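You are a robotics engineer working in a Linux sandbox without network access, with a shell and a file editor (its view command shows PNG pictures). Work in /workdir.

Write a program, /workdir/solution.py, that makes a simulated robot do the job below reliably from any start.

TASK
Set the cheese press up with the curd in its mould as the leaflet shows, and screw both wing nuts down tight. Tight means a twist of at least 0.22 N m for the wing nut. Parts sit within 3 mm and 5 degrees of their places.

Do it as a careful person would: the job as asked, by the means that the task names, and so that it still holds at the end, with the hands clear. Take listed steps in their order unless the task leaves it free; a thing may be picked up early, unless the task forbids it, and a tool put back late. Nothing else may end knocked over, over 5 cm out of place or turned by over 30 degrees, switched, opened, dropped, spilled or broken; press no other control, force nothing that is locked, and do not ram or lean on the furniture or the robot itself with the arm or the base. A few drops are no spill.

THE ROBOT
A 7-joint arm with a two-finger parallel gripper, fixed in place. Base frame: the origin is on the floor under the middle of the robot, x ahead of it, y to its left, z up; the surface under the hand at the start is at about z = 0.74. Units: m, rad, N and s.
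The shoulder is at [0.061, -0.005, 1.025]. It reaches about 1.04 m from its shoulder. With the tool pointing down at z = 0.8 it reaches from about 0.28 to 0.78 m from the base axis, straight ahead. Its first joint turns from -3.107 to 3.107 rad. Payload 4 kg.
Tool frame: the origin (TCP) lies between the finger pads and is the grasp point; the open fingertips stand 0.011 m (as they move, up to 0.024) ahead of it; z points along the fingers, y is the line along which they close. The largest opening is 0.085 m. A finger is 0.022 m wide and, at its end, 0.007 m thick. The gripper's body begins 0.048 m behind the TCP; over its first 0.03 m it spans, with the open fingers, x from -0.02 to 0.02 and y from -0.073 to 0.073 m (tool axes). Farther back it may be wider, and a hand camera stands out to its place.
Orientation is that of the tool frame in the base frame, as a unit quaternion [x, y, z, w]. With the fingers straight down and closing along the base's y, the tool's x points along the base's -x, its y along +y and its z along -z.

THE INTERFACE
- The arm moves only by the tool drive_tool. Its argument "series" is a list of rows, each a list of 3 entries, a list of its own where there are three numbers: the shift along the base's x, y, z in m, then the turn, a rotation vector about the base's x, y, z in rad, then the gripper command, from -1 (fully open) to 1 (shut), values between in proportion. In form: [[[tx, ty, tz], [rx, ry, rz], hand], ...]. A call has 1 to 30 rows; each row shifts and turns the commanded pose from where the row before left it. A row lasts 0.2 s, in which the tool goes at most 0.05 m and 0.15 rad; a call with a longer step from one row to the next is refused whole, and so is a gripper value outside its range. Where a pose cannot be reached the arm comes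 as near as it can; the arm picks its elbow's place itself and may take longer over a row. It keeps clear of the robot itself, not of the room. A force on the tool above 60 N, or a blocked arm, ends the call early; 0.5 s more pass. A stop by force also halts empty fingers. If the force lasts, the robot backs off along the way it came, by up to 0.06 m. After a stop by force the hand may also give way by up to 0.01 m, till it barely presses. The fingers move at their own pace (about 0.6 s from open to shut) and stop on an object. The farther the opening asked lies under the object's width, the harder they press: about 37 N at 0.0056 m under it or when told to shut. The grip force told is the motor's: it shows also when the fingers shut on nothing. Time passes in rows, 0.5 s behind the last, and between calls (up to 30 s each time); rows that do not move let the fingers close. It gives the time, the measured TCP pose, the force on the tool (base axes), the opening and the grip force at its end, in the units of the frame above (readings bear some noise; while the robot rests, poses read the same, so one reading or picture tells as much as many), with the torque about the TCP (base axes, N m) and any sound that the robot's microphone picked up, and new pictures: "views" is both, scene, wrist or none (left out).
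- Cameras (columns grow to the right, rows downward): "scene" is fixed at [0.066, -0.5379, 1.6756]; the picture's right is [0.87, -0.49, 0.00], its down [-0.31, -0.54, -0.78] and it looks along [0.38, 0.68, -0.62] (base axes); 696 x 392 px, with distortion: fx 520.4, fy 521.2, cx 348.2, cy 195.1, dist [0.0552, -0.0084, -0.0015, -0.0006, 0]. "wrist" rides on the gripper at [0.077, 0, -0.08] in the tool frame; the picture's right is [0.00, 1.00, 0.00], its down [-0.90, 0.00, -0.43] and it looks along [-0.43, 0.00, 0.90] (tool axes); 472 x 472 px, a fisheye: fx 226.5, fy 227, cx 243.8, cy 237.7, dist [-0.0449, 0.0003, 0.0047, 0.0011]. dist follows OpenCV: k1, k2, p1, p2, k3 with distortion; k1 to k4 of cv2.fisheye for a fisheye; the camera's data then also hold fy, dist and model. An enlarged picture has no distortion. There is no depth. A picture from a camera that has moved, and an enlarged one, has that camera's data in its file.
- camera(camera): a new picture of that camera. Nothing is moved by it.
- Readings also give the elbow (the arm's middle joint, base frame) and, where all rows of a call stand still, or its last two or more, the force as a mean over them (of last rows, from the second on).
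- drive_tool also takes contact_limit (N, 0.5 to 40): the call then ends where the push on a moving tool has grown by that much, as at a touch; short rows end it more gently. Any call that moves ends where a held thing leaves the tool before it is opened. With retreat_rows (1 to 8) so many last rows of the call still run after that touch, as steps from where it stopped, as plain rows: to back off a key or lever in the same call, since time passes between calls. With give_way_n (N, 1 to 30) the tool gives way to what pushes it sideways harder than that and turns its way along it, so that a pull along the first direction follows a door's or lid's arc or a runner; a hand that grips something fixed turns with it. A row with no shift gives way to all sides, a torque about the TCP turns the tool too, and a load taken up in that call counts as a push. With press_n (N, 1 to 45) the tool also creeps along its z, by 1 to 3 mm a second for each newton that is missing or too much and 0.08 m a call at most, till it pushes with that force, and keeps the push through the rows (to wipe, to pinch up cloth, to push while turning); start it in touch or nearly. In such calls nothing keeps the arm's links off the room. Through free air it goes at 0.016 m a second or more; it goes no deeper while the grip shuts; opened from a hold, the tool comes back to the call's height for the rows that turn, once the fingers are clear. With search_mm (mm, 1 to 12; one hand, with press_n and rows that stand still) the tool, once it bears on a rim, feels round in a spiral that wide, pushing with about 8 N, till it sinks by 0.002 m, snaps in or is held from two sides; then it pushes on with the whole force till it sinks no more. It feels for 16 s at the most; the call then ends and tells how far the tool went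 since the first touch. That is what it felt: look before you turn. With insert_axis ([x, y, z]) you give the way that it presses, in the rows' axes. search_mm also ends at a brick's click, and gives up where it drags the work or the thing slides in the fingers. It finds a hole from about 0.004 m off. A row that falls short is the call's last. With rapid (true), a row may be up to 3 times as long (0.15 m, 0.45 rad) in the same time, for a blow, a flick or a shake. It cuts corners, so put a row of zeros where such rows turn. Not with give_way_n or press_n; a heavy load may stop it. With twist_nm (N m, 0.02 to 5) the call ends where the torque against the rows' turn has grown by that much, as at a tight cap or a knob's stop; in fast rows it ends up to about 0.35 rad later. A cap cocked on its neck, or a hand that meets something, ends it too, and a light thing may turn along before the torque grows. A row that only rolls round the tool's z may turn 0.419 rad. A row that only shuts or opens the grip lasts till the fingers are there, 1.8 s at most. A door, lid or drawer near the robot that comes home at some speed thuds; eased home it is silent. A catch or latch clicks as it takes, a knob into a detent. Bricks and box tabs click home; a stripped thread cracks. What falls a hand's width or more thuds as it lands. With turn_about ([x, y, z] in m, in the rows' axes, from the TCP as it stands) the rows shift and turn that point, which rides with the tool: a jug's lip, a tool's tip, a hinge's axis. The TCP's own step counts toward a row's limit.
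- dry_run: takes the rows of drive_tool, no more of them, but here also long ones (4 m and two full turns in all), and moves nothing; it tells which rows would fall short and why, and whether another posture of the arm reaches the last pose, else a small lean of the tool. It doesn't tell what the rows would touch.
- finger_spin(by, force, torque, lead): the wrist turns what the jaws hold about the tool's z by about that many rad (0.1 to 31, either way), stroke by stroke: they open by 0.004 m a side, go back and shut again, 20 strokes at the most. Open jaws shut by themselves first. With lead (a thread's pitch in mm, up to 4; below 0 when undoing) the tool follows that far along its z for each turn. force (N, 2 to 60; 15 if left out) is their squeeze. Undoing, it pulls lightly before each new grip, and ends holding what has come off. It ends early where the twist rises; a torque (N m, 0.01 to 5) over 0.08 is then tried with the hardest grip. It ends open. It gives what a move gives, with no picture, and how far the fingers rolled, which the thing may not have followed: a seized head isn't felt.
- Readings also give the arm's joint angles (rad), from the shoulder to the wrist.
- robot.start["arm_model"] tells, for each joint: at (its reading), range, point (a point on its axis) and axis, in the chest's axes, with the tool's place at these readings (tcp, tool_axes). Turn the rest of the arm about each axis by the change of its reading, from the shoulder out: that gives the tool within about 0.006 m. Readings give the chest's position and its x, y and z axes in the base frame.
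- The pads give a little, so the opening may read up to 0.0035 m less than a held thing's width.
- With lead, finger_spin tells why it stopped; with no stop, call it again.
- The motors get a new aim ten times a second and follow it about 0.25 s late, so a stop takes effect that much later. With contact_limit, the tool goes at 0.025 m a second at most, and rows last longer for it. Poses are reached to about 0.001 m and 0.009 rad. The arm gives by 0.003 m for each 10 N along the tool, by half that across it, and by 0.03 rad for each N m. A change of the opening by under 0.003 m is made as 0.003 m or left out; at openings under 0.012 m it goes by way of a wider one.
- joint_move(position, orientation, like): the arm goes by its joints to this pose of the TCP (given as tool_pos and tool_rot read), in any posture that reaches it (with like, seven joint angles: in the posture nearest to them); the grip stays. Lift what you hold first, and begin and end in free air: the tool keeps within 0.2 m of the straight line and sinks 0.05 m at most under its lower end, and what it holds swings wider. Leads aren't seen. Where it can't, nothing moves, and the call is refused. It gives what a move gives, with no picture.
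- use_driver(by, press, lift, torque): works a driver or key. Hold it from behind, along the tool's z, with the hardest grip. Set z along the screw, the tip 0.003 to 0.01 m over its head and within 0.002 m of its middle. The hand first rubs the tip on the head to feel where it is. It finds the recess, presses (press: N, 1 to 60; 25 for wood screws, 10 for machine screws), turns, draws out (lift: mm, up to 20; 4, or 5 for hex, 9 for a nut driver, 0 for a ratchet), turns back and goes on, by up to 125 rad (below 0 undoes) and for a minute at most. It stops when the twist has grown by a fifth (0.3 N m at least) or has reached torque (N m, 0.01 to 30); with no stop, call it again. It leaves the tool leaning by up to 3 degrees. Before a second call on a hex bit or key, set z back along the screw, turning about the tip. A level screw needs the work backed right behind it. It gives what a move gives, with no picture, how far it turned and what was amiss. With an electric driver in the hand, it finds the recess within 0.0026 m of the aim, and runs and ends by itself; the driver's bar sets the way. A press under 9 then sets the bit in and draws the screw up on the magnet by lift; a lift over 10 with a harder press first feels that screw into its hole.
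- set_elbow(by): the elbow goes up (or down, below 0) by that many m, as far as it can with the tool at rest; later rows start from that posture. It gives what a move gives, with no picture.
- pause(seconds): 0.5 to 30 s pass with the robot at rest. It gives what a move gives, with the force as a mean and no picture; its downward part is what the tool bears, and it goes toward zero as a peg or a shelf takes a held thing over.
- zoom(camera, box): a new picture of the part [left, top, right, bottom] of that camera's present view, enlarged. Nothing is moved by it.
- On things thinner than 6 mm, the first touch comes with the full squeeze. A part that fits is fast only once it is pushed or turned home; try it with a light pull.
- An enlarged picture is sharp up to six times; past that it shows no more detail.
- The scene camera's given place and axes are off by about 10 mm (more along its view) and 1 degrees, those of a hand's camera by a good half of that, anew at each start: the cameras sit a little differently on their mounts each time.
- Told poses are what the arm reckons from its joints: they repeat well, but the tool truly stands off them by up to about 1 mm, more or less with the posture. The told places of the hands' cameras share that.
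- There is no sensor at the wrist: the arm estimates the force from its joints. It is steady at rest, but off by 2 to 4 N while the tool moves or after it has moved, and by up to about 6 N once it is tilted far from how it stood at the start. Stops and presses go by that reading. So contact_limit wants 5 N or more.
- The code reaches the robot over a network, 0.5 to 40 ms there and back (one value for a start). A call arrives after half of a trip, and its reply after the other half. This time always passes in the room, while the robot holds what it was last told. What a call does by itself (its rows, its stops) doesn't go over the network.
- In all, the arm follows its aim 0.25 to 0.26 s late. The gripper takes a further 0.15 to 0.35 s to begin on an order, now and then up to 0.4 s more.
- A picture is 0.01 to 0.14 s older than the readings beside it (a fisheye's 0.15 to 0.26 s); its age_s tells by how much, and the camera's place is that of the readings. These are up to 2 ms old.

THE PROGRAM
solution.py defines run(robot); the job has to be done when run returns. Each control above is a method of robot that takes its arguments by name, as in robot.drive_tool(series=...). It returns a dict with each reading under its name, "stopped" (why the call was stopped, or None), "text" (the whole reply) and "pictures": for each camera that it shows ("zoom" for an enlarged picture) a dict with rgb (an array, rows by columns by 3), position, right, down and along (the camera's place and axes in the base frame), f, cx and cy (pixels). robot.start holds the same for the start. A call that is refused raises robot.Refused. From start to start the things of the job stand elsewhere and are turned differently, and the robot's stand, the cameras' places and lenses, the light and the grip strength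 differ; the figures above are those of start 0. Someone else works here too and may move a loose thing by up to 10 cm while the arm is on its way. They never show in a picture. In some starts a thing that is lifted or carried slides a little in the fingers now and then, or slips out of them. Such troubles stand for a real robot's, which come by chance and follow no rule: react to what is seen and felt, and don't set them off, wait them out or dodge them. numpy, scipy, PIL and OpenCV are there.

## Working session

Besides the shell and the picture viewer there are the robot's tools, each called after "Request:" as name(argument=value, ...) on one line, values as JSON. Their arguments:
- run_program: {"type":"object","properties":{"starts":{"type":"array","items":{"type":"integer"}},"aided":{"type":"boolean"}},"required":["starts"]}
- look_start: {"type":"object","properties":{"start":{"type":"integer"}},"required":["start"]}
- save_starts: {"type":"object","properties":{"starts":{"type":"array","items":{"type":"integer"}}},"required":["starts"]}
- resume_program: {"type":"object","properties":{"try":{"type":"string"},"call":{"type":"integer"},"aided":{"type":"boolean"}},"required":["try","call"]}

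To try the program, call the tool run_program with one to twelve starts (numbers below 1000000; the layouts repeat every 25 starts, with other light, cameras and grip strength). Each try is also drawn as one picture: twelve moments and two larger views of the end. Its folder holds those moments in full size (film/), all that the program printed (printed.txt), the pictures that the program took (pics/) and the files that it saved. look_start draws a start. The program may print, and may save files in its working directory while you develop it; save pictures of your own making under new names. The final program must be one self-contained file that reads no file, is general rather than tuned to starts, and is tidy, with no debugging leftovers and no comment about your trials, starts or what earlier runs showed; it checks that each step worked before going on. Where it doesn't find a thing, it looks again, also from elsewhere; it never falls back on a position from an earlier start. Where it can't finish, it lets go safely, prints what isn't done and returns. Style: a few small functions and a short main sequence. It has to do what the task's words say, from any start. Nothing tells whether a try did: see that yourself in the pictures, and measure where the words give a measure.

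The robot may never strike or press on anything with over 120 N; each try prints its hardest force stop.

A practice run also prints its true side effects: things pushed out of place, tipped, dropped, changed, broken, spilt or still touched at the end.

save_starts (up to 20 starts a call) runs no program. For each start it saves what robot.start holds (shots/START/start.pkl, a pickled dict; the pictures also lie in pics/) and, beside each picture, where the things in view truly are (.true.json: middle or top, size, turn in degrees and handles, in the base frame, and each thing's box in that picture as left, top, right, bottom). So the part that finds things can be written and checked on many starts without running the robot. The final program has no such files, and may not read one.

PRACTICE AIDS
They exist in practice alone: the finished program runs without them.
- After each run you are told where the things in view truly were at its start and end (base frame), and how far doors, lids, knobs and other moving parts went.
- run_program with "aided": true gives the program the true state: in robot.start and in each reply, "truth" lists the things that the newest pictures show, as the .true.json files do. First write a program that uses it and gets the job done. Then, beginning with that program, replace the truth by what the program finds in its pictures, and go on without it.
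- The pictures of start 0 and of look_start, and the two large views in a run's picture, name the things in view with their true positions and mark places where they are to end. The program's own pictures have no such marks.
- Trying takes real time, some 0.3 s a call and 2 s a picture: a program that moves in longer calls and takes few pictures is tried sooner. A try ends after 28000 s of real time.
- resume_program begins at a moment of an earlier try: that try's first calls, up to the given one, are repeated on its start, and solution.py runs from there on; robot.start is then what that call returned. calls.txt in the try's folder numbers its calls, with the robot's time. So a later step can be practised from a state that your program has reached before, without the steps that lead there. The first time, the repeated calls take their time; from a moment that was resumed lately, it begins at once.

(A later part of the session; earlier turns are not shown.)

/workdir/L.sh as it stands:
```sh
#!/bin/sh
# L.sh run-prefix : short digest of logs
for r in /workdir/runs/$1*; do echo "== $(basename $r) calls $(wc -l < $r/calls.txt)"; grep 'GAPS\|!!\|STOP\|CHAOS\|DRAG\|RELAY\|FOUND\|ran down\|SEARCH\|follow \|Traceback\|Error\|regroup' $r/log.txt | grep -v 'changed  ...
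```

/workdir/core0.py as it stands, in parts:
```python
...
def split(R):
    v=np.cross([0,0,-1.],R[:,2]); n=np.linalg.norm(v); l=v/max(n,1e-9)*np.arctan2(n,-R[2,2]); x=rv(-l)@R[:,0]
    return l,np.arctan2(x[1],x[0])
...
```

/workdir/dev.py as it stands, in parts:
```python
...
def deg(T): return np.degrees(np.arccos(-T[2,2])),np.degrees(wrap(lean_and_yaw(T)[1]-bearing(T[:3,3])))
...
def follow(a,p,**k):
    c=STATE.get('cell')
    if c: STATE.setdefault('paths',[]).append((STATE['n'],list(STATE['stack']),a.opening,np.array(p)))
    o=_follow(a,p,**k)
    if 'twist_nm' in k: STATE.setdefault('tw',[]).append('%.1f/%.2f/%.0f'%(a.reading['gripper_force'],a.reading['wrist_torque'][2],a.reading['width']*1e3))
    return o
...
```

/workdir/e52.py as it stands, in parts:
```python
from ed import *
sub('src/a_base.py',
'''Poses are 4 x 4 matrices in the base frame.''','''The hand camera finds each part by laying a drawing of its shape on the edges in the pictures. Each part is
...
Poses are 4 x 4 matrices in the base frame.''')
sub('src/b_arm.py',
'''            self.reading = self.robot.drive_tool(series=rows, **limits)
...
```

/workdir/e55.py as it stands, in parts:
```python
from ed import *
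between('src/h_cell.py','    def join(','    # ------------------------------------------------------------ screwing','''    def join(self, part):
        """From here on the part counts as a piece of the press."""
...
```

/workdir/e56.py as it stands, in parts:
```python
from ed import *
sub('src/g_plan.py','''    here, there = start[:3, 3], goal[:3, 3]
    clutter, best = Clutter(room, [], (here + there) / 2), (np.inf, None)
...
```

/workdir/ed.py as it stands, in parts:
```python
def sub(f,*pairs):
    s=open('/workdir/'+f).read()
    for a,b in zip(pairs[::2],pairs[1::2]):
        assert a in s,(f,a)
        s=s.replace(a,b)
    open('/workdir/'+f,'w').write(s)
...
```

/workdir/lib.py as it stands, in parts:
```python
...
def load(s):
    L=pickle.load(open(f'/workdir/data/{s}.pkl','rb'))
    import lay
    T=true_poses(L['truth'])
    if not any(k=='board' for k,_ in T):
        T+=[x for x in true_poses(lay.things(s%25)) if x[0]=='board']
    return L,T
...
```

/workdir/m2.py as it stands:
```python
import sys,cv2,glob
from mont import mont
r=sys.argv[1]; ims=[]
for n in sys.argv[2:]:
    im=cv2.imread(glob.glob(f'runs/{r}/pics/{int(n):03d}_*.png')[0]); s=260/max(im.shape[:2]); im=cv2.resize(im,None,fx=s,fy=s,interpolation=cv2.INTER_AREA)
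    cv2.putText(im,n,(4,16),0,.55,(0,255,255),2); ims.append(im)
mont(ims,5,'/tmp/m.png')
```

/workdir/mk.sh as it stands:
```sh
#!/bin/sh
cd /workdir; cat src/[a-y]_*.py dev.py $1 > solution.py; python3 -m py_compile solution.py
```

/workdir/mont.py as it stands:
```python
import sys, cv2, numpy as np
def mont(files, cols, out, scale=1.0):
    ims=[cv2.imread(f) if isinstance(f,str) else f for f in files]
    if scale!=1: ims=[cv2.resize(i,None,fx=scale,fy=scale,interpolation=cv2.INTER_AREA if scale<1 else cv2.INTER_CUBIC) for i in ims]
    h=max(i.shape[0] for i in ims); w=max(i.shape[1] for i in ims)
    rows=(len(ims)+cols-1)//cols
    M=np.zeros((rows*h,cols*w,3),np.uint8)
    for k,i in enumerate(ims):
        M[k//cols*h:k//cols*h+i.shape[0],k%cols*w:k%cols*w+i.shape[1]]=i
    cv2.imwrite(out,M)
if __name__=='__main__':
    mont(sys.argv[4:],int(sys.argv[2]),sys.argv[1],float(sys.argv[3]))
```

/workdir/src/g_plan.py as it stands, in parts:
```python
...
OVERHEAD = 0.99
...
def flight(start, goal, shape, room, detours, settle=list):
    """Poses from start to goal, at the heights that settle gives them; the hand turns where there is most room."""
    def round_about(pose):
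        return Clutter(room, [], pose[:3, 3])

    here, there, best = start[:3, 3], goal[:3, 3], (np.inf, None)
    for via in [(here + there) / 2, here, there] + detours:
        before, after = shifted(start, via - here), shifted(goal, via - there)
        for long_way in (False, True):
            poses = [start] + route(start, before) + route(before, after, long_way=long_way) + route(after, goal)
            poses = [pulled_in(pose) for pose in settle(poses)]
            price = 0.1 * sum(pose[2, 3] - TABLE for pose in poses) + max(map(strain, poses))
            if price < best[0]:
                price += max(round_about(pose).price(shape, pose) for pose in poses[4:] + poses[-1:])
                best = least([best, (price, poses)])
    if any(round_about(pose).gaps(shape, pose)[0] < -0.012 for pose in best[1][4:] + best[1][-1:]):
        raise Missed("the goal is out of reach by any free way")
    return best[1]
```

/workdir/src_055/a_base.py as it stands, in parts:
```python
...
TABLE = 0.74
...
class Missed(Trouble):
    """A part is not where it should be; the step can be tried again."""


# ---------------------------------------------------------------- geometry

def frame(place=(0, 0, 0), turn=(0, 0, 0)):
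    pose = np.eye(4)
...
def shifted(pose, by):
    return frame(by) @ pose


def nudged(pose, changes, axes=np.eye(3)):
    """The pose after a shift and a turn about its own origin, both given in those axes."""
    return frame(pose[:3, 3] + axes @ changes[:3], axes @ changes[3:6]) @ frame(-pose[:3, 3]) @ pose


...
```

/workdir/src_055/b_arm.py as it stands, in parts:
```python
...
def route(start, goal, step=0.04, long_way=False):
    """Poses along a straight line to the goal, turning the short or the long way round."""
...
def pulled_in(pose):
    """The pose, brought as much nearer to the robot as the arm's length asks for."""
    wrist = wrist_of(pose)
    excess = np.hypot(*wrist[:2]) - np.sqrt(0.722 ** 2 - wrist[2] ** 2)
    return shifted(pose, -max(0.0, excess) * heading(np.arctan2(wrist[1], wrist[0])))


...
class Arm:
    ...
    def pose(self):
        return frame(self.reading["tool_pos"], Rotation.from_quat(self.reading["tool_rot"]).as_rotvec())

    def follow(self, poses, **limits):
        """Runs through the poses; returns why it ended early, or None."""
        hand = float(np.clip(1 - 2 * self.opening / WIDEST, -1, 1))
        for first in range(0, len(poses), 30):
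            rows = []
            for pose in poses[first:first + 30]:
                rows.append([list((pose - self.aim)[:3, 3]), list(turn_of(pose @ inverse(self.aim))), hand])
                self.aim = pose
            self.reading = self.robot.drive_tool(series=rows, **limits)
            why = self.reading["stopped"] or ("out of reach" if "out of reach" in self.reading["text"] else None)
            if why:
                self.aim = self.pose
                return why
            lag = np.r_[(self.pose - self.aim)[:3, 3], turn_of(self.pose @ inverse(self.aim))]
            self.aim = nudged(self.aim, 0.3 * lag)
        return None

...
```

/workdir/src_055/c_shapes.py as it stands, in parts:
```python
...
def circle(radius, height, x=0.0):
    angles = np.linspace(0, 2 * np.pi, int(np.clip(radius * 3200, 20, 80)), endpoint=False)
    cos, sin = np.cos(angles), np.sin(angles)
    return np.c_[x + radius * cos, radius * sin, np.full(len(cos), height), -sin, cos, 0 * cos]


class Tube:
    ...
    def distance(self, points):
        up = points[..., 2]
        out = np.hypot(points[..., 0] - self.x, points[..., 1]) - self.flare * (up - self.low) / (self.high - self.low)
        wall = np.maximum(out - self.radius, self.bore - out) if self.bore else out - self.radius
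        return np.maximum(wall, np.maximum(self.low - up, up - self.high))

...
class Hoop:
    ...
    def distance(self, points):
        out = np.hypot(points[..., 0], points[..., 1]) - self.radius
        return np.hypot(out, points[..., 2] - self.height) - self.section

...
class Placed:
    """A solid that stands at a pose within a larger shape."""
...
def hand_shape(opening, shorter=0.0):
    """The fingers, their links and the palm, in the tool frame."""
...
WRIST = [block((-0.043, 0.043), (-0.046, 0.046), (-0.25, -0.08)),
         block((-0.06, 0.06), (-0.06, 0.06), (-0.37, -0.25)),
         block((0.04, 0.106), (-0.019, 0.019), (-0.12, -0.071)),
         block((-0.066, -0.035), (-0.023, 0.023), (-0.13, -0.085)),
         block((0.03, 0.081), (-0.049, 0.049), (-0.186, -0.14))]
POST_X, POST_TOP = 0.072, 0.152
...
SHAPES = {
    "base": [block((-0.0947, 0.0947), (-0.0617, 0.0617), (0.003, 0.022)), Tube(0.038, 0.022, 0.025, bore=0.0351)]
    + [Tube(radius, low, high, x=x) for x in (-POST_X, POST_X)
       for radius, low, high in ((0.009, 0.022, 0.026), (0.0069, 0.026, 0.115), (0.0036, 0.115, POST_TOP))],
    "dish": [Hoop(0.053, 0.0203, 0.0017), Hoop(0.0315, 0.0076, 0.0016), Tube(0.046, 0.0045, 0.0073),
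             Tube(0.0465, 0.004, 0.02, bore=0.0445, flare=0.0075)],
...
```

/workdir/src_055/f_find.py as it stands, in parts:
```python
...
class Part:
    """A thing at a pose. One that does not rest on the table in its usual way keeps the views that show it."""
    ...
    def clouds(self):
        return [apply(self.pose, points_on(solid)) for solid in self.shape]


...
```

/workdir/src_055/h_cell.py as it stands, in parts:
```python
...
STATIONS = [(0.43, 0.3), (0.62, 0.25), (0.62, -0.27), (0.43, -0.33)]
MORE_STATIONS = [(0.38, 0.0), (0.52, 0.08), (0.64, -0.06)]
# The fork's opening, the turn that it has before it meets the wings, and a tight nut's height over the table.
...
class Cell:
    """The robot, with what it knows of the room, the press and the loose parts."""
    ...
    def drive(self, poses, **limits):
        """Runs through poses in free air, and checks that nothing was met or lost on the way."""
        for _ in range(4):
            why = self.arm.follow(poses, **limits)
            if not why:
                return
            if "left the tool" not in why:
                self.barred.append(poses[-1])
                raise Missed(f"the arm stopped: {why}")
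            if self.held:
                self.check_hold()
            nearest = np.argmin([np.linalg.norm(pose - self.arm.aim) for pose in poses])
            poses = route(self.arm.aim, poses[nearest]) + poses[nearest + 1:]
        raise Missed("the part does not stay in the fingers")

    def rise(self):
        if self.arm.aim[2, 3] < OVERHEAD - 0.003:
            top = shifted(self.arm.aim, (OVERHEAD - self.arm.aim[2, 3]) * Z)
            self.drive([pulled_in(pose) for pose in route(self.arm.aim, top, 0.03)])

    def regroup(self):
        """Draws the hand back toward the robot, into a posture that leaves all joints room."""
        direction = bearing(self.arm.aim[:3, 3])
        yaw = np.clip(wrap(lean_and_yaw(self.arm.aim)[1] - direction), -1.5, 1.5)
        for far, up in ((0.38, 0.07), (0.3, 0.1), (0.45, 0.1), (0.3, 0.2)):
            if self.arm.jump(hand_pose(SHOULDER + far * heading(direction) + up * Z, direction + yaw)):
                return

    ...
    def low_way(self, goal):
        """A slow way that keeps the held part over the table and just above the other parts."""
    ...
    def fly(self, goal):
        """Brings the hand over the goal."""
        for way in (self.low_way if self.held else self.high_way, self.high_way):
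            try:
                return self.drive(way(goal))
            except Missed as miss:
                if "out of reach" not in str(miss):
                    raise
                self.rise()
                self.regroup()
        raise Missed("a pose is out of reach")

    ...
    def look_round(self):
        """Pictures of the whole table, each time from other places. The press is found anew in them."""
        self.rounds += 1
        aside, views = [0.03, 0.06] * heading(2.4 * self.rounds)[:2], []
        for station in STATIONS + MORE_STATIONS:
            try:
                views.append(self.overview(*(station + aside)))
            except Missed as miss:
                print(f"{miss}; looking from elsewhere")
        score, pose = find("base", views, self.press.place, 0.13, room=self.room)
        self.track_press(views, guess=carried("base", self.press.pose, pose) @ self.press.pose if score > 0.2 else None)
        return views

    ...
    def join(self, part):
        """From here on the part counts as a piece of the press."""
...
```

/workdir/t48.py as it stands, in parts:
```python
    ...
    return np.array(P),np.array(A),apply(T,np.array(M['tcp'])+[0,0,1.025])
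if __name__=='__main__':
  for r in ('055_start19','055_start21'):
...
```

```bash
cd /workdir && cat > e57.py <<'E'
from ed import *
sub('src/a_base.py','''    """A part is not where it should be; the step can be tried again."""
''','''    """A part is not where it should be; the step can be tried again."""


class OutOfReach(Missed):
    """The hand cannot get to a pose from where it is."""
''')
sub('src/b_arm.py','''            why = self.reading["stopped"] or ("out of reach" if "out of reach" in self.reading["text"] else None)
''','''            signs = [sign for sign in ("leant on something", "out of reach") if sign in self.reading["text"]]
            why = ", ".join(filter(None, [self.reading["stopped"]] + signs))
''','''"""Runs through the poses; returns why it ended early, or None."""''','''"""Runs through the poses; returns why it ended early, if it did."""''',
'''            self.aim = nudged(self.aim, 0.3 * lag)
        return None''','''            self.aim = nudged(self.aim, 0.3 * lag)
        return ""''')
sub('src/g_plan.py','''raise Missed("the goal is out of reach by any free way")''','''raise OutOfReach("there is no free way for the hand")''')
sub('src/h_cell.py','''                raise Missed(f"the arm stopped: {why}")''','''                raise (OutOfReach if why == "out of reach" else Missed)(f"the arm stopped: {why}")''',
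'''    def rise(self):
        if self.arm.aim[2, 3] < OVERHEAD - 0.003:
            top = shifted(self.arm.aim, (OVERHEAD - self.arm.aim[2, 3]) * Z)
            self.drive([pulled_in(pose) for pose in route(self.arm.aim, top, 0.03)])
''','''    def rise(self):
        """Lifts the hand to its travelling height; a joint at its end may leave it a little short."""
        if self.arm.aim[2, 3] < OVERHEAD - 0.003:
            top = shifted(self.arm.aim, (OVERHEAD - self.arm.aim[2, 3]) * Z)
            try:
                self.drive([pulled_in(pose) for pose in route(self.arm.aim, top, 0.03)])
            except OutOfReach:
                if self.arm.aim[2, 3] < OVERHEAD - 0.03:
                    raise
''','''            except Missed as miss:
                if "out of reach" not in str(miss):
                    raise
                self.rise()
                self.regroup()
        raise Missed("a pose is out of reach")''','''            except OutOfReach:
                self.rise()
                self.regroup()
        raise OutOfReach("a pose is out of reach")''',
'''MORE_STATIONS = [(0.38, 0.0), (0.52, 0.08), (0.64, -0.06)]''','''MORE_STATIONS = [(0.64, -0.06), (0.52, 0.08), (0.38, 0.0)]''',
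'''                print(f"{miss}; looking from elsewhere")
''','''                print(f"{miss}; looking from elsewhere")
        self.regroup()
''')
E
python3 e57.py && awk 'length>120 {print FILENAME": "FNR}' src/*.py; ./mk.sh; grep -n "is None\|is not None" src/b_arm.py src/h_cell.py | cut -c1-140; python3 - <<'E'
import glob,collections
print(sorted({int(r.split('start')[1]) for r in glob.glob('/workdir/runs/*_start*')}))
E
```

```text
src/h_cell.py:226:        slid = fitted(shape, pose if guess is None else guess, views, SLIDING, (0.01, 0.005), others)
src/h_cell.py:297:        pose = part.pose if spot is None else spot
src/h_cell.py:364:            if take is None or self.clutter(part, part.place).blocks(hand_shape(self.grip.wide) + WRIST, take):
src/h_cell.py:466:        goal = self.taken_at if spot is None else self.plan_put(part, inverse(self.hold), self.grip, spot)[1]
src/h_cell.py:631:            if spot is None:
[0, 3, 13, 14, 15, 16, 17, 18, 19, 20, 21, 22, 23, 24, 25, 26, 27, 28, 29, 30, 31, 32, 33, 34, 35, 36, 37, 50, 51, 52, 53, 54, 55, 75, 76, 77, 78, 79, 80, 81, 82, 83, 84, 85, 86, 101, 102, 103, 106, 108, 109, 110, 112, 125, 126, 128, 129, 130, 132, 134, 136, 153, 157, 161]
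```

Request:
run_program(starts=[54,23,22,55,101,189], aided=true)

```text
start 54: the program ran to its end; ended at 1858 s after 1090 calls; force stops 0; side effects: none; picture: runs/057_start54/film.png
truly, at the start (base frame, m): press base middle [0.579, 0.312, 0.816], turned -69.0 degrees; whey dish middle [0.632, 0.601, 0.751], turned -8.0 degrees; cheese mould middle [0.544, 0.476, 0.77], turned 163.0 degrees; curd middle [0.474, 0.595, 0.759], turned 136.0 degrees; follower disc middle [0.689, 0.074, 0.758], turned -88.0 degrees; pusher block middle [0.711, 0.341, 0.758], turned 78.0 degrees; press bar middle [0.442, 0.281, 0.749], turned 98.0 degrees; thick washer middle [0.574, 0.1, 0.744], turned 103.0 degrees; thick washer middle [0.391, 0.151, 0.744], turned -32.0 degrees; wing nut middle [0.504, 0.132, 0.748], turned -24.0 degrees; wing nut middle [0.403, 0.076, 0.748], turned -104.0 degrees; tea towel middle [0.57, -0.107, 0.76], its own corners [[0.41, -0.119, 0.741], [0.56, -0.169, 0.741], [0.665, -0.022, 0.741], [0.613, -0.061, 0.768]], 20% lying open; blue mailer left inner wall middle [0.509, -0.303, 0.741], turned to -0.0 degrees (shut 90.0, open 0.0); blue mailer left wall top middle [0.509, -0.338, 0.741], turned to -0.0 degrees (shut 90.0, open 0.0); fudge box middle [0.685, -0.295, 0.75], turned -2.0 degrees; blue mailer left outer wall middle [0.509, -0.374, 0.741], turned to -0.0 degrees (shut 90.0, open 0.0)
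truly, at the end (base frame, m): press base middle [0.579, 0.313, 0.816], turned -69.0 degrees; whey dish middle [0.579, 0.312, 0.773], turned -48.0 degrees; cheese mould middle [0.58, 0.313, 0.799], turned -119.0 degrees; follower disc middle [0.581, 0.313, 0.825], turned 154.0 degrees; pusher block middle [0.581, 0.313, 0.837], turned -139.0 degrees; press bar middle [0.579, 0.313, 0.864], turned -70.0 degrees; thick washer middle [0.604, 0.246, 0.877], turned 124.0 degrees; thick washer middle [0.555, 0.379, 0.877], turned 94.0 degrees; wing nut middle [0.605, 0.245, 0.892], turned 176.0 degrees; wing nut middle [0.554, 0.38, 0.892], turned -173.0 degrees; curd board middle [0.433, 0.5, 0.744], turned 90.0 degrees; cheese press leaflet middle [0.847, 0.33, 0.873], turned -90.0 degrees
truly, parts that move: blue mailer left inner wall turns from 90 (shut) to 0 (open) degrees: -0 at the start, -0 to -0 on the way, -0 at the end; blue mailer left wall top turns from 90 (shut) to 0 (open) degrees: -0 at the start, -0 to -0 on the way, -0 at the end; blue mailer left outer wall turns from 90 (shut) to 0 (open) degrees: -0 at the start, -0 to -0 on the way, -0 at the end
the curd does not stay in the fingers; trying again
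the washer has left the fingers; trying again
the nut has left the fingers; trying again
the nut has left the fingers; trying again
The press is set up and both wing nuts are tight.
cpu 314

start 23: the program ran to its end; ended at 1307 s after 799 calls; force stops 0; side effects: none; picture: runs/057_start23/film.png
truly, at the start (base frame, m): press base middle [0.514, 0.342, 0.816], turned 39.0 degrees; whey dish middle [0.555, 0.616, 0.751], turned 134.0 degrees; cheese mould middle [0.432, 0.602, 0.77], turned -91.0 degrees; curd middle [0.329, 0.62, 0.759], turned 59.0 degrees; follower disc middle [0.331, 0.128, 0.758], turned 43.0 degrees; pusher block middle [0.358, 0.21, 0.758], turned -82.0 degrees; press bar middle [0.303, 0.343, 0.749], turned -92.0 degrees; thick washer middle [0.607, 0.197, 0.744], turned -141.0 degrees; thick washer middle [0.601, 0.142, 0.744], turned -126.0 degrees; wing nut middle [0.365, 0.307, 0.748], turned -76.0 degrees; wing nut middle [0.44, 0.163, 0.748], turned 50.0 degrees; curd board middle [0.333, 0.55, 0.744], turned 90.0 degrees
truly, at the end (base frame, m): press base middle [0.514, 0.342, 0.816], turned 38.0 degrees; whey dish middle [0.513, 0.343, 0.773], turned 158.0 degrees; cheese mould middle [0.514, 0.343, 0.799], turned -82.0 degrees; follower disc middle [0.514, 0.343, 0.825], turned 170.0 degrees; pusher block middle [0.514, 0.343, 0.837], turned -29.0 degrees; press bar middle [0.515, 0.343, 0.864], turned -143.0 degrees; thick washer middle [0.457, 0.299, 0.877], turned -104.0 degrees; thick washer middle [0.571, 0.386, 0.877], turned -146.0 degrees; wing nut middle [0.457, 0.298, 0.892], turned -179.0 degrees; wing nut middle [0.571, 0.386, 0.892], turned 167.0 degrees; cheese press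 leaflet middle [0.747, 0.38, 0.873], turned -90.0 degrees; curd board middle [0.333, 0.55, 0.744], turned 90.0 degrees
The press is set up and both wing nuts are tight.
cpu 105

start 22: the program ran to its end; ended at 1721 s after 968 calls; force stops 0; side effects: none; picture: runs/057_start22/film.png
truly, at the start (base frame, m): press base middle [0.556, 0.277, 0.816], turned -90.0 degrees; whey dish middle [0.591, 0.529, 0.751], turned 153.0 degrees; cheese mould middle [0.467, 0.554, 0.77], turned -11.0 degrees; curd middle [0.348, 0.534, 0.759], turned -7.0 degrees; follower disc middle [0.66, 0.17, 0.758], turned 87.0 degrees; pusher block middle [0.61, 0.097, 0.758], turned -1.0 degrees; press bar middle [0.341, 0.284, 0.749], turned -85.0 degrees; thick washer middle [0.518, 0.099, 0.744], turned -155.0 degrees; thick washer middle [0.614, 0.014, 0.744], turned 63.0 degrees; wing nut middle [0.382, 0.083, 0.748], turned 68.0 degrees; wing nut middle [0.443, 0.259, 0.748], turned -45.0 degrees; curd board middle [0.383, 0.45, 0.744], turned 90.0 degrees
truly, at the end (base frame, m): press base middle [0.556, 0.277, 0.816], turned -91.0 degrees; whey dish middle [0.557, 0.276, 0.773], turned 94.0 degrees; cheese mould middle [0.556, 0.276, 0.799], turned 41.0 degrees; follower disc middle [0.556, 0.275, 0.825], turned -17.0 degrees; pusher block middle [0.556, 0.275, 0.837], turned -47.0 degrees; press bar middle [0.555, 0.276, 0.864], turned 89.0 degrees; thick washer middle [0.554, 0.205, 0.877], turned -155.0 degrees; thick washer middle [0.556, 0.349, 0.877], turned 91.0 degrees; wing nut middle [0.555, 0.205, 0.892], turned -170.0 degrees; wing nut middle [0.556, 0.349, 0.892], turned 69.0 degrees; cheese press leaflet middle [0.801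, 0.299, 0.873], turned -90.0 degrees; curd board middle [0.382, 0.449, 0.744], turned 90.0 degrees
the mould has left the fingers; trying again
the mould has left the fingers; trying again
the nut has left the fingers; trying again
The press is set up and both wing nuts are tight.
cpu 390

start 55: the program ran to its end; ended at 1588 s after 923 calls; force stops 0; side effects: none; picture: runs/057_start55/film.png
truly, at the start (base frame, m): press base middle [0.552, 0.416, 0.816], turned -86.0 degrees; whey dish middle [0.594, 0.608, 0.751], turned -101.0 degrees; cheese mould middle [0.48, 0.621, 0.77], turned 95.0 degrees; curd middle [0.402, 0.345, 0.759], turned 0.0 degrees; follower disc middle [0.636, 0.208, 0.758], turned -91.0 degrees; pusher block middle [0.446, 0.181, 0.758], turned 60.0 degrees; press bar middle [0.47, 0.261, 0.749], turned -173.0 degrees; thick washer middle [0.419, 0.474, 0.744], turned -128.0 degrees; thick washer middle [0.609, 0.281, 0.744], turned 127.0 degrees; wing nut middle [0.368, 0.181, 0.748], turned 87.0 degrees; wing nut middle [0.406, 0.124, 0.748], turned 167.0 degrees; tea towel middle [0.52, -0.007, 0.76], its own corners [[0.36, -0.019, 0.741], [0.51, -0.069, 0.741], [0.615, 0.078, 0.741], [0.563, 0.039, 0.768]], 20% lying open; blue mailer left inner wall middle [0.459, -0.203, 0.741], turned to -0.0 degrees (shut 90.0, open 0.0)
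truly, at the end (base frame, m): press base middle [0.552, 0.415, 0.816], turned -87.0 degrees; whey dish middle [0.552, 0.416, 0.773], turned -140.0 degrees; cheese mould middle [0.553, 0.416, 0.799], turned -37.0 degrees; follower disc middle [0.553, 0.416, 0.825], turned -26.0 degrees; pusher block middle [0.553, 0.416, 0.837], turned -42.0 degrees; press bar middle [0.552, 0.415, 0.864], turned 93.0 degrees; thick washer middle [0.548, 0.486, 0.877], turned -91.0 degrees; thick washer middle [0.556, 0.343, 0.877], turned 145.0 degrees; wing nut middle [0.556, 0.343, 0.892], turned 179.0 degrees; wing nut middle [0.547, 0.487, 0.892], turned 58.0 degrees; cheese press leaflet middle [0.797, 0.43, 0.873], turned -90.0 degrees; curd board middle [0.383, 0.6, 0.744], turned 90.0 degrees
truly, parts that move: blue mailer left inner wall turns from 90 (shut) to 0 (open) degrees: -0 at the start, -0 to -0 on the way, -0 at the end; blue mailer left wall top turns from 90 (shut) to 0 (open) degrees: -0 at the start, -0 to -0 on the way, -0 at the end; blue mailer left outer wall turns from 90 (shut) to 0 (open) degrees: -0 at the start, -0 to -0 on the way, -0 at the end
the dish has left the fingers; trying again
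the arm stopped: stopped in row 2: the force on the tool changed by as much as was asked; the commanded pose now lies on the row's line, as far along as the tool got; trying again
the washer has left the fingers; trying again
the nut has left the fingers; trying again
The press is set up and both wing nuts are tight.
cpu 350

start 101: the program ran to its end; ended at 2203 s after 1229 calls; force stops 0; side effects: none; picture: runs/057_start101/film.png
truly, at the start (base frame, m): press base middle [0.637, 0.363, 0.816], turned 63.0 degrees; whey dish middle [0.66, 0.55, 0.751], turned -90.0 degrees; cheese mould middle [0.539, 0.525, 0.77], turned -83.0 degrees; curd middle [0.67, 0.656, 0.759], turned 80.0 degrees; follower disc middle [0.659, 0.133, 0.758], turned 127.0 degrees; pusher block middle [0.584, 0.18, 0.758], turned -98.0 degrees; press bar middle [0.432, 0.361, 0.749], turned -117.0 degrees; thick washer middle [0.496, 0.132, 0.744], turned -12.0 degrees; thick washer middle [0.384, 0.215, 0.744], turned -92.0 degrees; wing nut middle [0.474, 0.224, 0.748], turned 165.0 degrees; wing nut middle [0.427, 0.103, 0.748], turned -147.0 degrees; tea towel middle [0.569, -0.057, 0.76], its own corners [[0.41, -0.069, 0.741], [0.56, -0.119, 0.741], [0.665, 0.028, 0.741], [0.613, -0.011, 0.768]], 20% lying open; blue mailer left inner wall middle [0.509, -0.253, 0.741], turned to -0.0 degrees (shut 90.0, open 0.0); blue mailer left wall top middle [0.509, -0.288, 0.741], turned to -0.0 degrees (shut 90.0, open 0.0); fudge box middle [0.685, -0.245, 0.75], turned -2.0 degrees; blue mailer left outer wall middle [0.509, -0.324, 0.741], turned to -0.0 degrees (shut 90.0, open 0.0)
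truly, at the end (base frame, m): press base middle [0.645, 0.355, 0.816], turned 55.0 degrees; whey dish middle [0.646, 0.355, 0.773], turned 168.0 degrees; cheese mould middle [0.645, 0.356, 0.799], turned -45.0 degrees; curd middle [0.647, 0.356, 0.788], turned 149.0 degrees; follower disc middle [0.644, 0.356, 0.825], turned 167.0 degrees; pusher block middle [0.644, 0.356, 0.837], turned -179.0 degrees; press bar middle [0.644, 0.355, 0.864], turned -126.0 degrees; thick washer middle [0.603, 0.296, 0.877], turned -11.0 degrees; thick washer middle [0.687, 0.414, 0.877], turned -29.0 degrees; wing nut middle [0.603, 0.297, 0.892], turned 167.0 degrees; wing nut middle [0.687, 0.414, 0.892], turned 157.0 degrees; cheese press leaflet middle [0.851, 0.371, 0.873], turned -90.0 degrees; curd board middle [0.433, 0.55, 0.744], turned 90.0 degrees
truly, parts that move: blue mailer left inner wall turns from 90 (shut) to 0 (open) degrees: -0 at the start, -0 to -0 on the way, -0 at the end; blue mailer left wall top turns from 90 (shut) to 0 (open) degrees: -0 at the start, -0 to -0 on the way, -0 at the end; blue mailer left outer wall turns from 90 (shut) to 0 (open) degrees: -0 at the start, -0 to -0 on the way, -0 at the end; blue mailer left front ear turns from 90 (shut) to 0 (open) degrees: -0 at the start, -0 to -0 on the way, -0 at the end
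the dish has left the fingers; trying again
the mould has left the fingers; trying again
the curd has left the fingers; trying again
the washer has left the fingers; trying again
the washer has left the fingers; trying again
the nut has left the fingers; trying again
the nut has left the fingers; trying again
the nut has left the fingers; trying again
the nut lay too close to something; trying again
The press is set up and both wing nuts are tight.
cpu 677

start 189: the program ran to its end; ended at 1312 s after 782 calls; force stops 0; side effects: none; picture: runs/057_start189/film.png
truly, at the start (base frame, m): press base middle [0.36, -0.572, 0.816], turned 177.0 degrees; whey dish middle [0.579, -0.601, 0.751], turned -72.0 degrees; cheese mould middle [0.599, -0.48, 0.77], turned -91.0 degrees; curd middle [0.468, -0.418, 0.767], turned -164.0 degrees; follower disc middle [0.105, -0.408, 0.758], turned 1.0 degrees; pusher block middle [0.115, -0.476, 0.758], turned 96.0 degrees; press bar middle [0.266, -0.419, 0.749], turned -145.0 degrees; thick washer middle [0.145, -0.751, 0.744], turned 154.0 degrees; thick washer middle [0.097, -0.551, 0.744], turned 163.0 degrees; wing nut middle [0.194, -0.561, 0.748], turned 178.0 degrees; wing nut middle [0.165, -0.621, 0.748], turned -6.0 degrees; tea towel middle [-0.107, -0.569, 0.76], its own corners [[-0.119, -0.41, 0.741], [-0.169, -0.56, 0.741], [-0.022, -0.665, 0.741], [-0.061, -0.613, 0.768]], 20% lying open; curd board middle [0.489, -0.427, 0.744], turned -22.0 degrees
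truly, at the end (base frame, m): press base middle [0.36, -0.572, 0.816], turned 177.0 degrees; whey dish middle [0.361, -0.571, 0.773], turned -149.0 degrees; cheese mould middle [0.36, -0.572, 0.799], turned -153.0 degrees; follower disc middle [0.36, -0.572, 0.825], turned -167.0 degrees; pusher block middle [0.359, -0.573, 0.837], turned 48.0 degrees; press bar middle [0.36, -0.572, 0.864], turned 177.0 degrees; thick washer middle [0.288, -0.568, 0.877], turned 180.0 degrees; thick washer middle [0.432, -0.575, 0.877], turned 145.0 degrees; wing nut middle [0.432, -0.575, 0.892], turned 62.0 degrees; wing nut middle [0.288, -0.568, 0.892], turned 82.0 degrees; cheese press leaflet middle [0.441, -0.808, 0.873], turned -174.0 degrees; curd board middle [0.489, -0.427, 0.744], turned -22.0 degrees
truly, parts that move: blue mailer left inner wall turns from 90 (shut) to 0 (open) degrees: -0 at the start, -0 to -0 on the way, -0 at the end
The press is set up and both wing nuts are tight.
cpu 116
```

```bash
cd /workdir; cp -r src src_057; W=200 ./L.sh 057 | grep '==\|GAPS\|LEANT\|STOP\|DRAG\|arm stopped'; echo; grep -B7 -A5 '!! .*arm stopped' runs/057_start55/log.txt | sed 's/; the commanded pose[^[]*//' | cut -c1-190; echo; grep 'ran down\|stroke.*True\|DRAG' runs/057_start101/log.txt | cut -c1-330
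```

```text
== 057_start101 calls 1229
726 DRAG nut [591.6 231.  753.3] 34/-94
1229 GAPS 36@207['take curd'] 37@212['take curd'] 38@203['take curd'] 39@798['put nut']
== 057_start189 calls 782
782 GAPS 14@323['feel_for_table'] 18@85['take mould'] 19@102['put mould'] 19@80['take mould']
== 057_start22 calls 968
968 GAPS 15@279['put curd'] 17@260['take curd'] 18@250['take curd'] 19@255['take curd']
== 057_start23 calls 799
158    STOP drive_tool rm can: row 4 (row 4: joint 6 at its end (1 is at the shoulder); short by 0.016 m and 0.017 rad) [1.1, -0.1, -0.5] [0.12, 0.45, -0.35]
162    STOP drive_tool rm can: row 1 (row 1: joint 6 at its end (1 is at the shoulder); short by 0.004 m and 0.017 rad) [0.8, -0.7, 0.2] [0.15, 0.27, -0.37]
799 GAPS 19@280['feel_for_table'] 24@285['put washer'] 25@279['take washer'] 26@319['take washer']
== 057_start54 calls 1090
1090 GAPS 21@124['take curd'] 22@217['search curd'] 22@216['search curd'] 23@269['put curd']
== 057_start55 calls 923
923 GAPS 26@120['take mould'] 30@734['put nut'] 30@737['inspect nut'] 32@211['take follower']

279   took w 29.9 g 19.6 [ 0.7  0.8  0.2  1.7 -0.2  0.7 -0.3]
287   hold 0.81 slid [ 0.2 -0.   3.5] [-0.2 -0.1  0.2] err [ 0.1  1.2 -0.1] tilt 0/0
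287   line 0.77 [  0.2   1.3 -62.5] [0.1 0.2 0.2]
293   hold 0.82 slid [-0.2  0.1  0. ] [-0.1  0.1 -0. ] err [0.5 0.1 0.8] tilt 0/1
293   line 0.74 [ -0.4   0.7 -44.8] [-0.4 -0.   0.2]
295    STOP drive_tool stopped in row 10: the force on the tool changed by as much as was asked[-0.8, 1.0, 1.6] [0.16, -0.11, 0.09]
296    STOP drive_tool stopped in row 2: the force on the tool changed by as much as was asked[-4.2, -0.6, -0.2] [-0.17, -0.04, 0.17]
296 !! put the arm stopped: stopped in row 2: the force on the tool changed by as much as was asked[]
305   hold 0.53 slid [ 0.3 -0.3 11.1] [-0.2 -0.7 -0.4] err [ 0.  -0.4 -8.5] tilt 1/7
305   line 0.44 [ -0.6   0.6 -54.1] [-0.7 -0.2 -0.1]
311   hold 0.48 slid [-0.  -0.   0.5] [-0.  -0.  -0.1] err [ 0.1 -0.6 -8.5] tilt 0/6
311   line 0.69 [ -2.2  -0.3 -43.7] [ 0.1  0.1 -0.5]
313    STOP drive_tool stopped in row 17: the force on the tool changed by as much as was asked[0.1, 0.2, -1.1] [-0.05, 0.16, 0.05]

726 DRAG nut [591.6 231.  753.3] 34/-94
999   stroke 3.76 0.35 True 0.0/0.06/22 0.9/0.12/22 0.2/-0.09/22 0.4/0.00/22 0.9/-0.02/22 0.3/0.11/22 1.3/0.08/22 0.5/0.14/26 17.7/0.62/24 17.3/0.76/24
1001   ran down True [([0.645, 0.353, 0.816], 57.0), ([0.606, 0.293, 0.9], -168.0), ([0.427, 0.103, 0.748], -147.0)]
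1222   stroke 3.76 0.20 True 0.1/0.01/22 0.8/0.08/22 0.4/0.07/22 0.6/0.02/22 0.6/-0.02/22 1.0/-0.04/22 0.7/0.09/22 6.6/0.18/20 1.7/0.04/22 0.1/-0.04/26 0.0/-0.01/24 7.2/0.36/22 7.4/0.14/25 14.6/0.55/25 18.4/0.88/25 19.9/0.98/26
1224   ran down True [([0.644, 0.355, 0.816], 55.0), ([0.603, 0.296, 0.892], 167.0), ([0.686, 0.414, 0.9], -170.0)]
```

```bash
cd /workdir && python3 - <<'E'
import pickle
L=pickle.load(open('runs/057_start101/log.pkl','rb'))['log']; last=None
for e in L:
    for t in e['truth'] or []:
        if t['name']=='press base':
            now=(t['centre'][0],t['centre'][1],t['yaw'])
            if not last or abs(now[2]-last[2])>1 or abs(now[0]-last[0])+abs(now[1]-last[1])>.0025: print(e['n'],e['stack'][-2:],now)
            last=now
E
sed -n '/^7[5-9][0-9] /p;/^[89][0-9][0-9] /p' runs/057_start101/log.txt | sed 's/; the commanded pose[^[]*//' | cut -c1-250 | tail -19
```

```text
5 ['survey'] (0.637, 0.363, 63.0)
67 ['put dish', 'line_up dish'] (0.645, 0.353, 57.0)
1003 ['screw nut', 'inspect nut'] (0.644, 0.355, 55.0)
780 choose nut  err [-108.2  116.9    0.7] tilt 90/90
780   plan nut price 0.83 take 12/-102 w 41
786   sight nut 0.78 moved 1.3 err [-0.6 -0.3  0.8] tilt 90/90
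786   plan nut price 0.83 take 12/-102 w 41
791   sight nut 0.73 moved 0.7 err [-0.9  0.3  0.8] tilt 90/90
794    STOP drive_tool stopped in row 9: the force on the tool changed by as much as was asked[1.2, -0.7, 2.5] [0.21, -0.07, -0.09]
795   felt -1.2
798   hold 0.77 slid [0.4 0.1 0.3] [0.1 0.1 0. ] err [-1.2 -0.3  0.6] tilt 90/90
798   took w 42.0 g 29.2 [ 0.7  0.8  0.2  1.7 -0.5  0.7 -1.3]
805   hold 0.73 slid [ 0.5 -0.1  0.4] [0.1 0.1 0. ] err [-0.4  0.6  1.6] tilt 0/0
805   line 0.81 [ -0.9  -0.5 -38.9] [-0.3 -0.1 -0. ]
809   hold 0.72 slid [ 0.1 -0.2  0.1] [ 0.   0.1 -0.1] err [-0.3  0.6  1.4] tilt 0/0
809   line 0.78 [  0.1  -0.2 -12.3] [ 0.1 -0.1  0. ]
815   hold 0.71 slid [-0.1  0.  -0.3] [-0.1 -1.7 -0.1] err [-0.3  0.5  1.5] tilt 2/4
815   line 0.78 [  0.2  -0.2 -11.9] [1.7 0.7 0. ]
819   put 80/78 [-0.4  1.4 -0.9  1.1 -0.5  1.3  2.1]
824   seat 0.73 0.09 [-0.6  0.8  1.7] err [-1.   1.1  0.4] tilt 1/0 press err [-0.4  2.3 -0.7] tilt 0/0
999    STOP drive_tool stopped in row 2: the held thing left the tool[1.8, -1.9, 1.9] [0.37, 0.22, -0.06]
999   stroke 3.76 0.35 True 0.0/0.06/22 0.9/0.12/22 0.2/-0.09/22 0.4/0.00/22 0.9/-0.02/22 0.3/0.11/22 1.3/0.08/22 0.5/0.14/26 17.7/0.62/24 17.3/0.76/24
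```

```bash
cd /workdir && sed -n 3,16p runs/057_start101/log.txt | sed 's/; the commanded pose[^[]*//' | cut -c1-200; python3 - <<'E'
import pickle
for r in ('057_start101','044_start101'):
  L=pickle.load(open(f'runs/{r}/log.pkl','rb'))['log']
  print(r,[(e['n'],e['stack'][-1][:9],[(t['centre'][:2],t['yaw']) for t in e['truth'] if t['name']=='press base']) for e in L if 30<e['n']<80 and any(t['name']=='press base' for t in e['truth'])])
E
ls runs/057_start101/pics | grep png | sed -n 18,28p | tr '\n' ' '
```

```text
 48 choose dish  err [-1.1  0.3  0.4] tilt 0/0
 48   plan dish price 4.85 take 26/92 w 4
 52   sight dish 0.70 moved 1.1 err [-0.1  0.2  0. ] tilt 0/0
 52   plan dish price 4.91 take 26/93 w 4
 57   sight dish 0.77 moved 0.3 err [-0.1  0.3  0.3] tilt 0/0
 62   hold 0.73 slid [-0.1  0.6 -0.7] [ 0.4 -0.1 -0. ] err [0.3 0.3 0.9] tilt 0/0
 62   took w 3.6 g 26.6 [ 0.4  1.2 -0.8  1.1  1.1  0.7  1. ]
 67   hold 0.84 slid [ 2.6 -0.7  1.1] [0.1 4.3 0.5] err [-0.1 -0.2 -0.3] tilt 4/4
 68    STOP drive_tool stopped in row 26: the held thing left the tool[0.0, -1.0, 0.4] [0.1, -0.24, 0.0]
 70 !! check_hold the dish has left the fingers 0.03  [([0.622, 0.494, 0.759], 15)]
 93 regroup [ 0.6  0.2 -0.   1.5  0.   1.5 -0. ]
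 93 FOUND dish odd base 0.83 dish 0.71 fallen 0.85 (104 s) [624.5 493.2 750. ] err [0.4 1.1 1.6] tilt 15/15
 93 choose dish  err [0.4 1.1 1.6] tilt 15/15
 93   plan dish price 3.17 take 31/92 w 4
057_start101 [(33, 'survey', [([0.637, 0.363], 63.0)]), (36, 'survey', [([0.637, 0.363], 63.0)]), (39, 'survey', [([0.637, 0.363], 63.0)]), (42, 'survey', [([0.637, 0.363], 63.0)]), (45, 'survey', [([0.637, 0.363], 63.0)]), (48, 'survey', [([0.637, 0.363], 63.0)]), (52, 'sight dis', [([0.637, 0.363], 63.0)]), (57, 'sight dis', [([0.637, 0.363], 63.0)]), (62, 'check_hol', [([0.637, 0.363], 63.0)]), (67, 'line_up d', [([0.645, 0.353], 57.0)]), (70, 'check_hol', [([0.645, 0.353], 57.0)]), (74, 'search di', [([0.645, 0.353], 57.0)]), (77, 'search di', [([0.645, 0.353], 57.0)])]
044_start101 [(33, 'survey', [([0.637, 0.363], 63.0)]), (36, 'survey', [([0.637, 0.363], 63.0)]), (39, 'survey', [([0.637, 0.363], 63.0)]), (42, 'survey', [([0.637, 0.363], 63.0)]), (45, 'survey', [([0.637, 0.363], 63.0)]), (48, 'survey', [([0.637, 0.363], 63.0)]), (52, 'sight dis', [([0.637, 0.363], 63.0)]), (57, 'sight dis', [([0.637, 0.363], 63.0)]), (62, 'check_hol', [([0.637, 0.363], 63.0)]), (67, 'line_up d', [([0.646, 0.353], 56.0)]), (77, 'follow_pr', [([0.646, 0.353], 56.0)])]
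057_zoom.png 062_zoom.png 069_zoom.png 075_zoom.png 082_zoom.png 086_zoom.png 091_zoom.png 094_zoom.png 098_zoom.png 101_zoom.png 105_zoom.png 
```

```bash
cd /workdir && cat > t50.py <<'E'
from lib import *
import types
def replay(r,verbose=False):
    D=pickle.load(open(f'runs/{r}/log.pkl','rb')); L=D['log']; out=[]
    for a,b in zip(L,L[1:]):
        if not(a['held'] and b['held'] and any(s.startswith('take') for s in a['stack']) and any(s.startswith('line_up') for s in b['stack'])): continue
        c=Cell.__new__(Cell); c.room=D['room']; c.press=Part('base',a['press'][0]); c.loose=[Part(n,p) for n,p in a['loose']]
        c.press.shape=c.press.shape+[Placed(s,W) for n,W in a['press'][2] for s in SHAPES[n]]
        name,c.hold=a['held']; c.held=min((p for p in c.loose if p.name==name),key=lambda p:np.linalg.norm(p.place-(a['tool']@c.hold)[:3,3]))
        c.places=[np.r_[p[:2,3],TABLE] for n,p in next(e for e in L if len(e['loose'])>8)['loose'] if n in("dish","mould","follower","pusher","bar")]
        c.arm=types.SimpleNamespace(aim=a['tool'],opening=a['width'])
        try: P=c.low_way(b['tool'])
        except Missed: continue
        shape=hand_shape(a['width'])+WRIST+[Placed(s,c.hold) for s in c.held.shape]; pts=np.vstack(c.press.clouds()+[circle(.007,h,x)[:,:3]@c.press.pose[:3,:3].T+c.press.place for x in(-POST_X,POST_X) for h in np.arange(.03,.115,.004)])
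        g=np.array([distance(shape,T,pts).min() for T in P])
        if verbose:
            for T,x in list(zip(P,g))[::2]: print(T[:3,3]*1e3,'%.0f'%(x*1e3),end=' | ')
            print(b['tool'][:3,3]*1e3); return
        out.append('%s@%d %.0f'%(name,a['n'],g.min()*1e3))
    return out
if __name__=='__main__':
    replay('057_start101',True)
E
OMP_NUM_THREADS=1 python3 t50.py; sed -n 60,68p runs/057_start101/calls.txt | tr '\n' ';'; python3 m2.py 057_start101 69 75 82
```

```text
[619.3  510.3  783.43] 20 | [619.3 510.3 806.9] 22 | [619.3  510.3  830.37] 24 | [619.3  510.3  853.84] 39 | [619.3  510.3  877.31] 52 | [619.3  510.3  900.78] 57 | [619.3  510.3  924.25] 68 | [619.3  510.3  947.72] 70 | [617.34 491.96 947.72] 55 | [615.38 473.61 947.72] 37 | [613.42 455.27 947.72] 28 | [611.46 436.92 947.72] 28 | [609.5  418.58 947.72] 28 | [607.53 400.23 947.72] 28 | [605.57 381.89 947.72] 28 | [603.61 363.54 947.72] 28 | [601.65 345.2  947.72] 28 | [599.69 326.85 947.72] 27 | [597.73 308.51 947.72] 24 | [595.77 290.16 947.72] 28 | [593.81 271.82 947.72] 28 | [591.85 253.47 947.72] 28 | [589.89 235.13 947.72] 28 | [587.93 216.78 947.72] 28 | [585.96 198.44 949.05] 29 | [584.   180.09 950.38] 32 | [584.   180.09 954.73] 40 | [584.   180.09 957.49] 49 | [584.   180.09 958.62] 58 | [584.   180.09 958.62] 67 | [584.   180.09 951.38] 70 | [584.   180.09 933.56] 72 | [584.   180.09 912.39] 72 | [584.   180.09 891.22] 69 | [584.   180.09 870.04] 48 | [584.   180.09 860.61] 34 | [584.   180.09 862.7 ] 28 | [584.   180.09 864.12] 22 | [584.   180.09 864.44] 32 | [584.   180.09 877.12] 42 | [584.   180.09 896.74] 43 | [584.44 187.04 913.15] 43 | [585.32 200.95 926.35] 50 | [586.34 217.18 937.85] 52 | [587.5  235.72 947.65] 43 | [588.67 254.26 947.67] 30 | [589.84 272.8  947.69] 24 |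 [591.   291.35 947.69] 25 | [592.17 309.89 947.69] 28 | [593.33 328.43 947.69] 28 | [594.5  346.97 947.69] 28 | [595.67 365.52 947.69] 28 | [596.83 384.06 947.69] 28 | [598.   402.6  947.69] 28 | [598.  402.6 946.5]
60 92.7 s drive_tool;61 93.7 s pause;62 93.7 s zoom;63 100.8 s drive_tool;64 106.5 s drive_tool;65 107.5 s pause;66 108.5 s pause;67 108.5 s zoom;68 115.4 s drive_tool;
```

View /tmp/m.png

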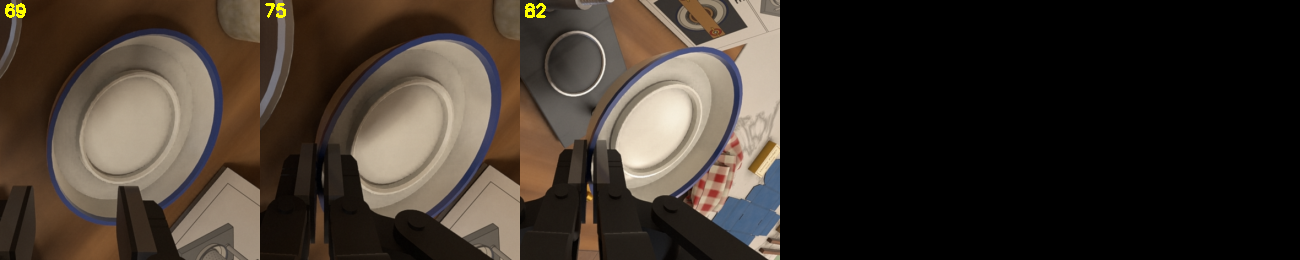

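```bash
cd /workdir && cat state.py | cut -c1-240; python3 state.py 057_start101 62 > /tmp/st.py; tail -12 /tmp/st.py | cut -c1-200
```

```text
"""python3 state.py run call > file : restores a Cell at that moment and goes on"""
from lib import *
import base64,zlib,json
D=pickle.load(open(glob.glob(f'/workdir/runs/{sys.argv[1]}*/log.pkl')[0],'rb')); L=D['log']; n=int(sys.argv[2])
e=[x for x in L if x['n']>=n][0]; first=[x for x in L if len(x['loose'])>8][0]
S=dict(room=D['room'].astype(np.float32).round(4).tolist(),offset=e['offset'].tolist(),press=e['press'][0].tolist(),joined=[(k,P.tolist()) for k,P in e['press'][2]],loose=[(k,P.tolist()) for k,P in e['loose']],
  places=[[*P[:2,3],TABLE] for k,P in first['loose'] if k in("dish", "mould", "follower", "pusher", "bar")])
print('import base64,zlib,json\nS=json.loads(zlib.decompress(base64.b64decode(%r)))'%base64.b64encode(zlib.compress(json.dumps(S).encode())))
print('''
_ci=Cell.__init__
def _init(c,robot):
    robot.start['pictures']=dict(robot.start.get('pictures') or {}); robot.start['pictures']['wrist']=robot.r.camera(camera='wrist')['pictures']['wrist']
    _ci(c,robot); STATE['cell']=c; c.room=np.array(S['room']).reshape(-1,3); c.eye.offset=np.array(S['offset']); c.press=Part('base',np.array(S['press']))
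    for name,P in S['joined']:
        c.centres[name]=np.array(P)[:3,3]; c.steps.pop(0); c.seated[name]=[Placed(s,np.array(P)) for s in SHAPES[name]]; c.press.shape=c.press.shape+c.seated[name]; STATE['joined'].append((name,np.array(P)))
    c.loose=[Part(k,np.array(P)) for k,P in S['loose']]; c.arm.opening=robot.start['width']; c.places=list(map(np.array,S['places']))
Cell.__init__=_init; Cell.survey=lambda c:None
''')
import base64,zlib,json
S=json.loads(zlib.decompress(base64.b64decode(b'eJyVvcuyxEhyGPsrtFmzxwpvlH6FpgUlDk2SURoZRzQtrt1/V0QGcOoBT4yfXpDTp+GoKiAzMjI8kfj//vTvf/3r//zTf/qHf/qn4c/jY3vGP/O87uu+P9d//IfHn5/DsD8ej3Hdn9M6LFv+bZsf7Z/n

_ci=Cell.__init__
def _init(c,robot):
    robot.start['pictures']=dict(robot.start.get('pictures') or {}); robot.start['pictures']['wrist']=robot.r.camera(camera='wrist')['pictures']['wrist']
    _ci(c,robot); STATE['cell']=c; c.room=np.array(S['room']).reshape(-1,3); c.eye.offset=np.array(S['offset']); c.press=Part('base',np.array(S['press']))
    for name,P in S['joined']:
        c.centres[name]=np.array(P)[:3,3]; c.steps.pop(0); c.seated[name]=[Placed(s,np.array(P)) for s in SHAPES[name]]; c.press.shape=c.press.shape+c.seated[name]; STATE['joined'].append((name,np.arr
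    c.loose=[Part(k,np.array(P)) for k,P in S['loose']]; c.arm.opening=robot.start['width']; c.places=list(map(np.array,S['places']))
Cell.__init__=_init; Cell.survey=lambda c:None
```

```bash
cd /workdir && cat > /tmp/x.py <<'E'

_drive=Cell.drive
def drive(c,poses,**k):
    if not c.held: return _drive(c,poses,**k)
    def tell():
        T=c.robot.r.camera(camera='scene')['truth']; r=c.arm.reading
        print((c.arm.pose[:3,3]*1e3).round(),'%.0f/%.0f'%deg(c.arm.pose),[(t['centre'][:2] if t['name']=='press base' else t['centre'],t['yaw'] if t['name']=='press base' else t['tilt']) for t in T if t['name'] in('press base','whey dish')],r['wrist_force'])
    tell()
    for i in range(0,len(poses),4): c.arm.follow(poses[i:i+4]); tell()
    raise SystemExit
Cell.drive=drive
_r2=run
def run(robot):
    try: _r2(robot)
    except SystemExit: pass
E
./mk.sh /tmp/x.py
```

```text
(no output)
```

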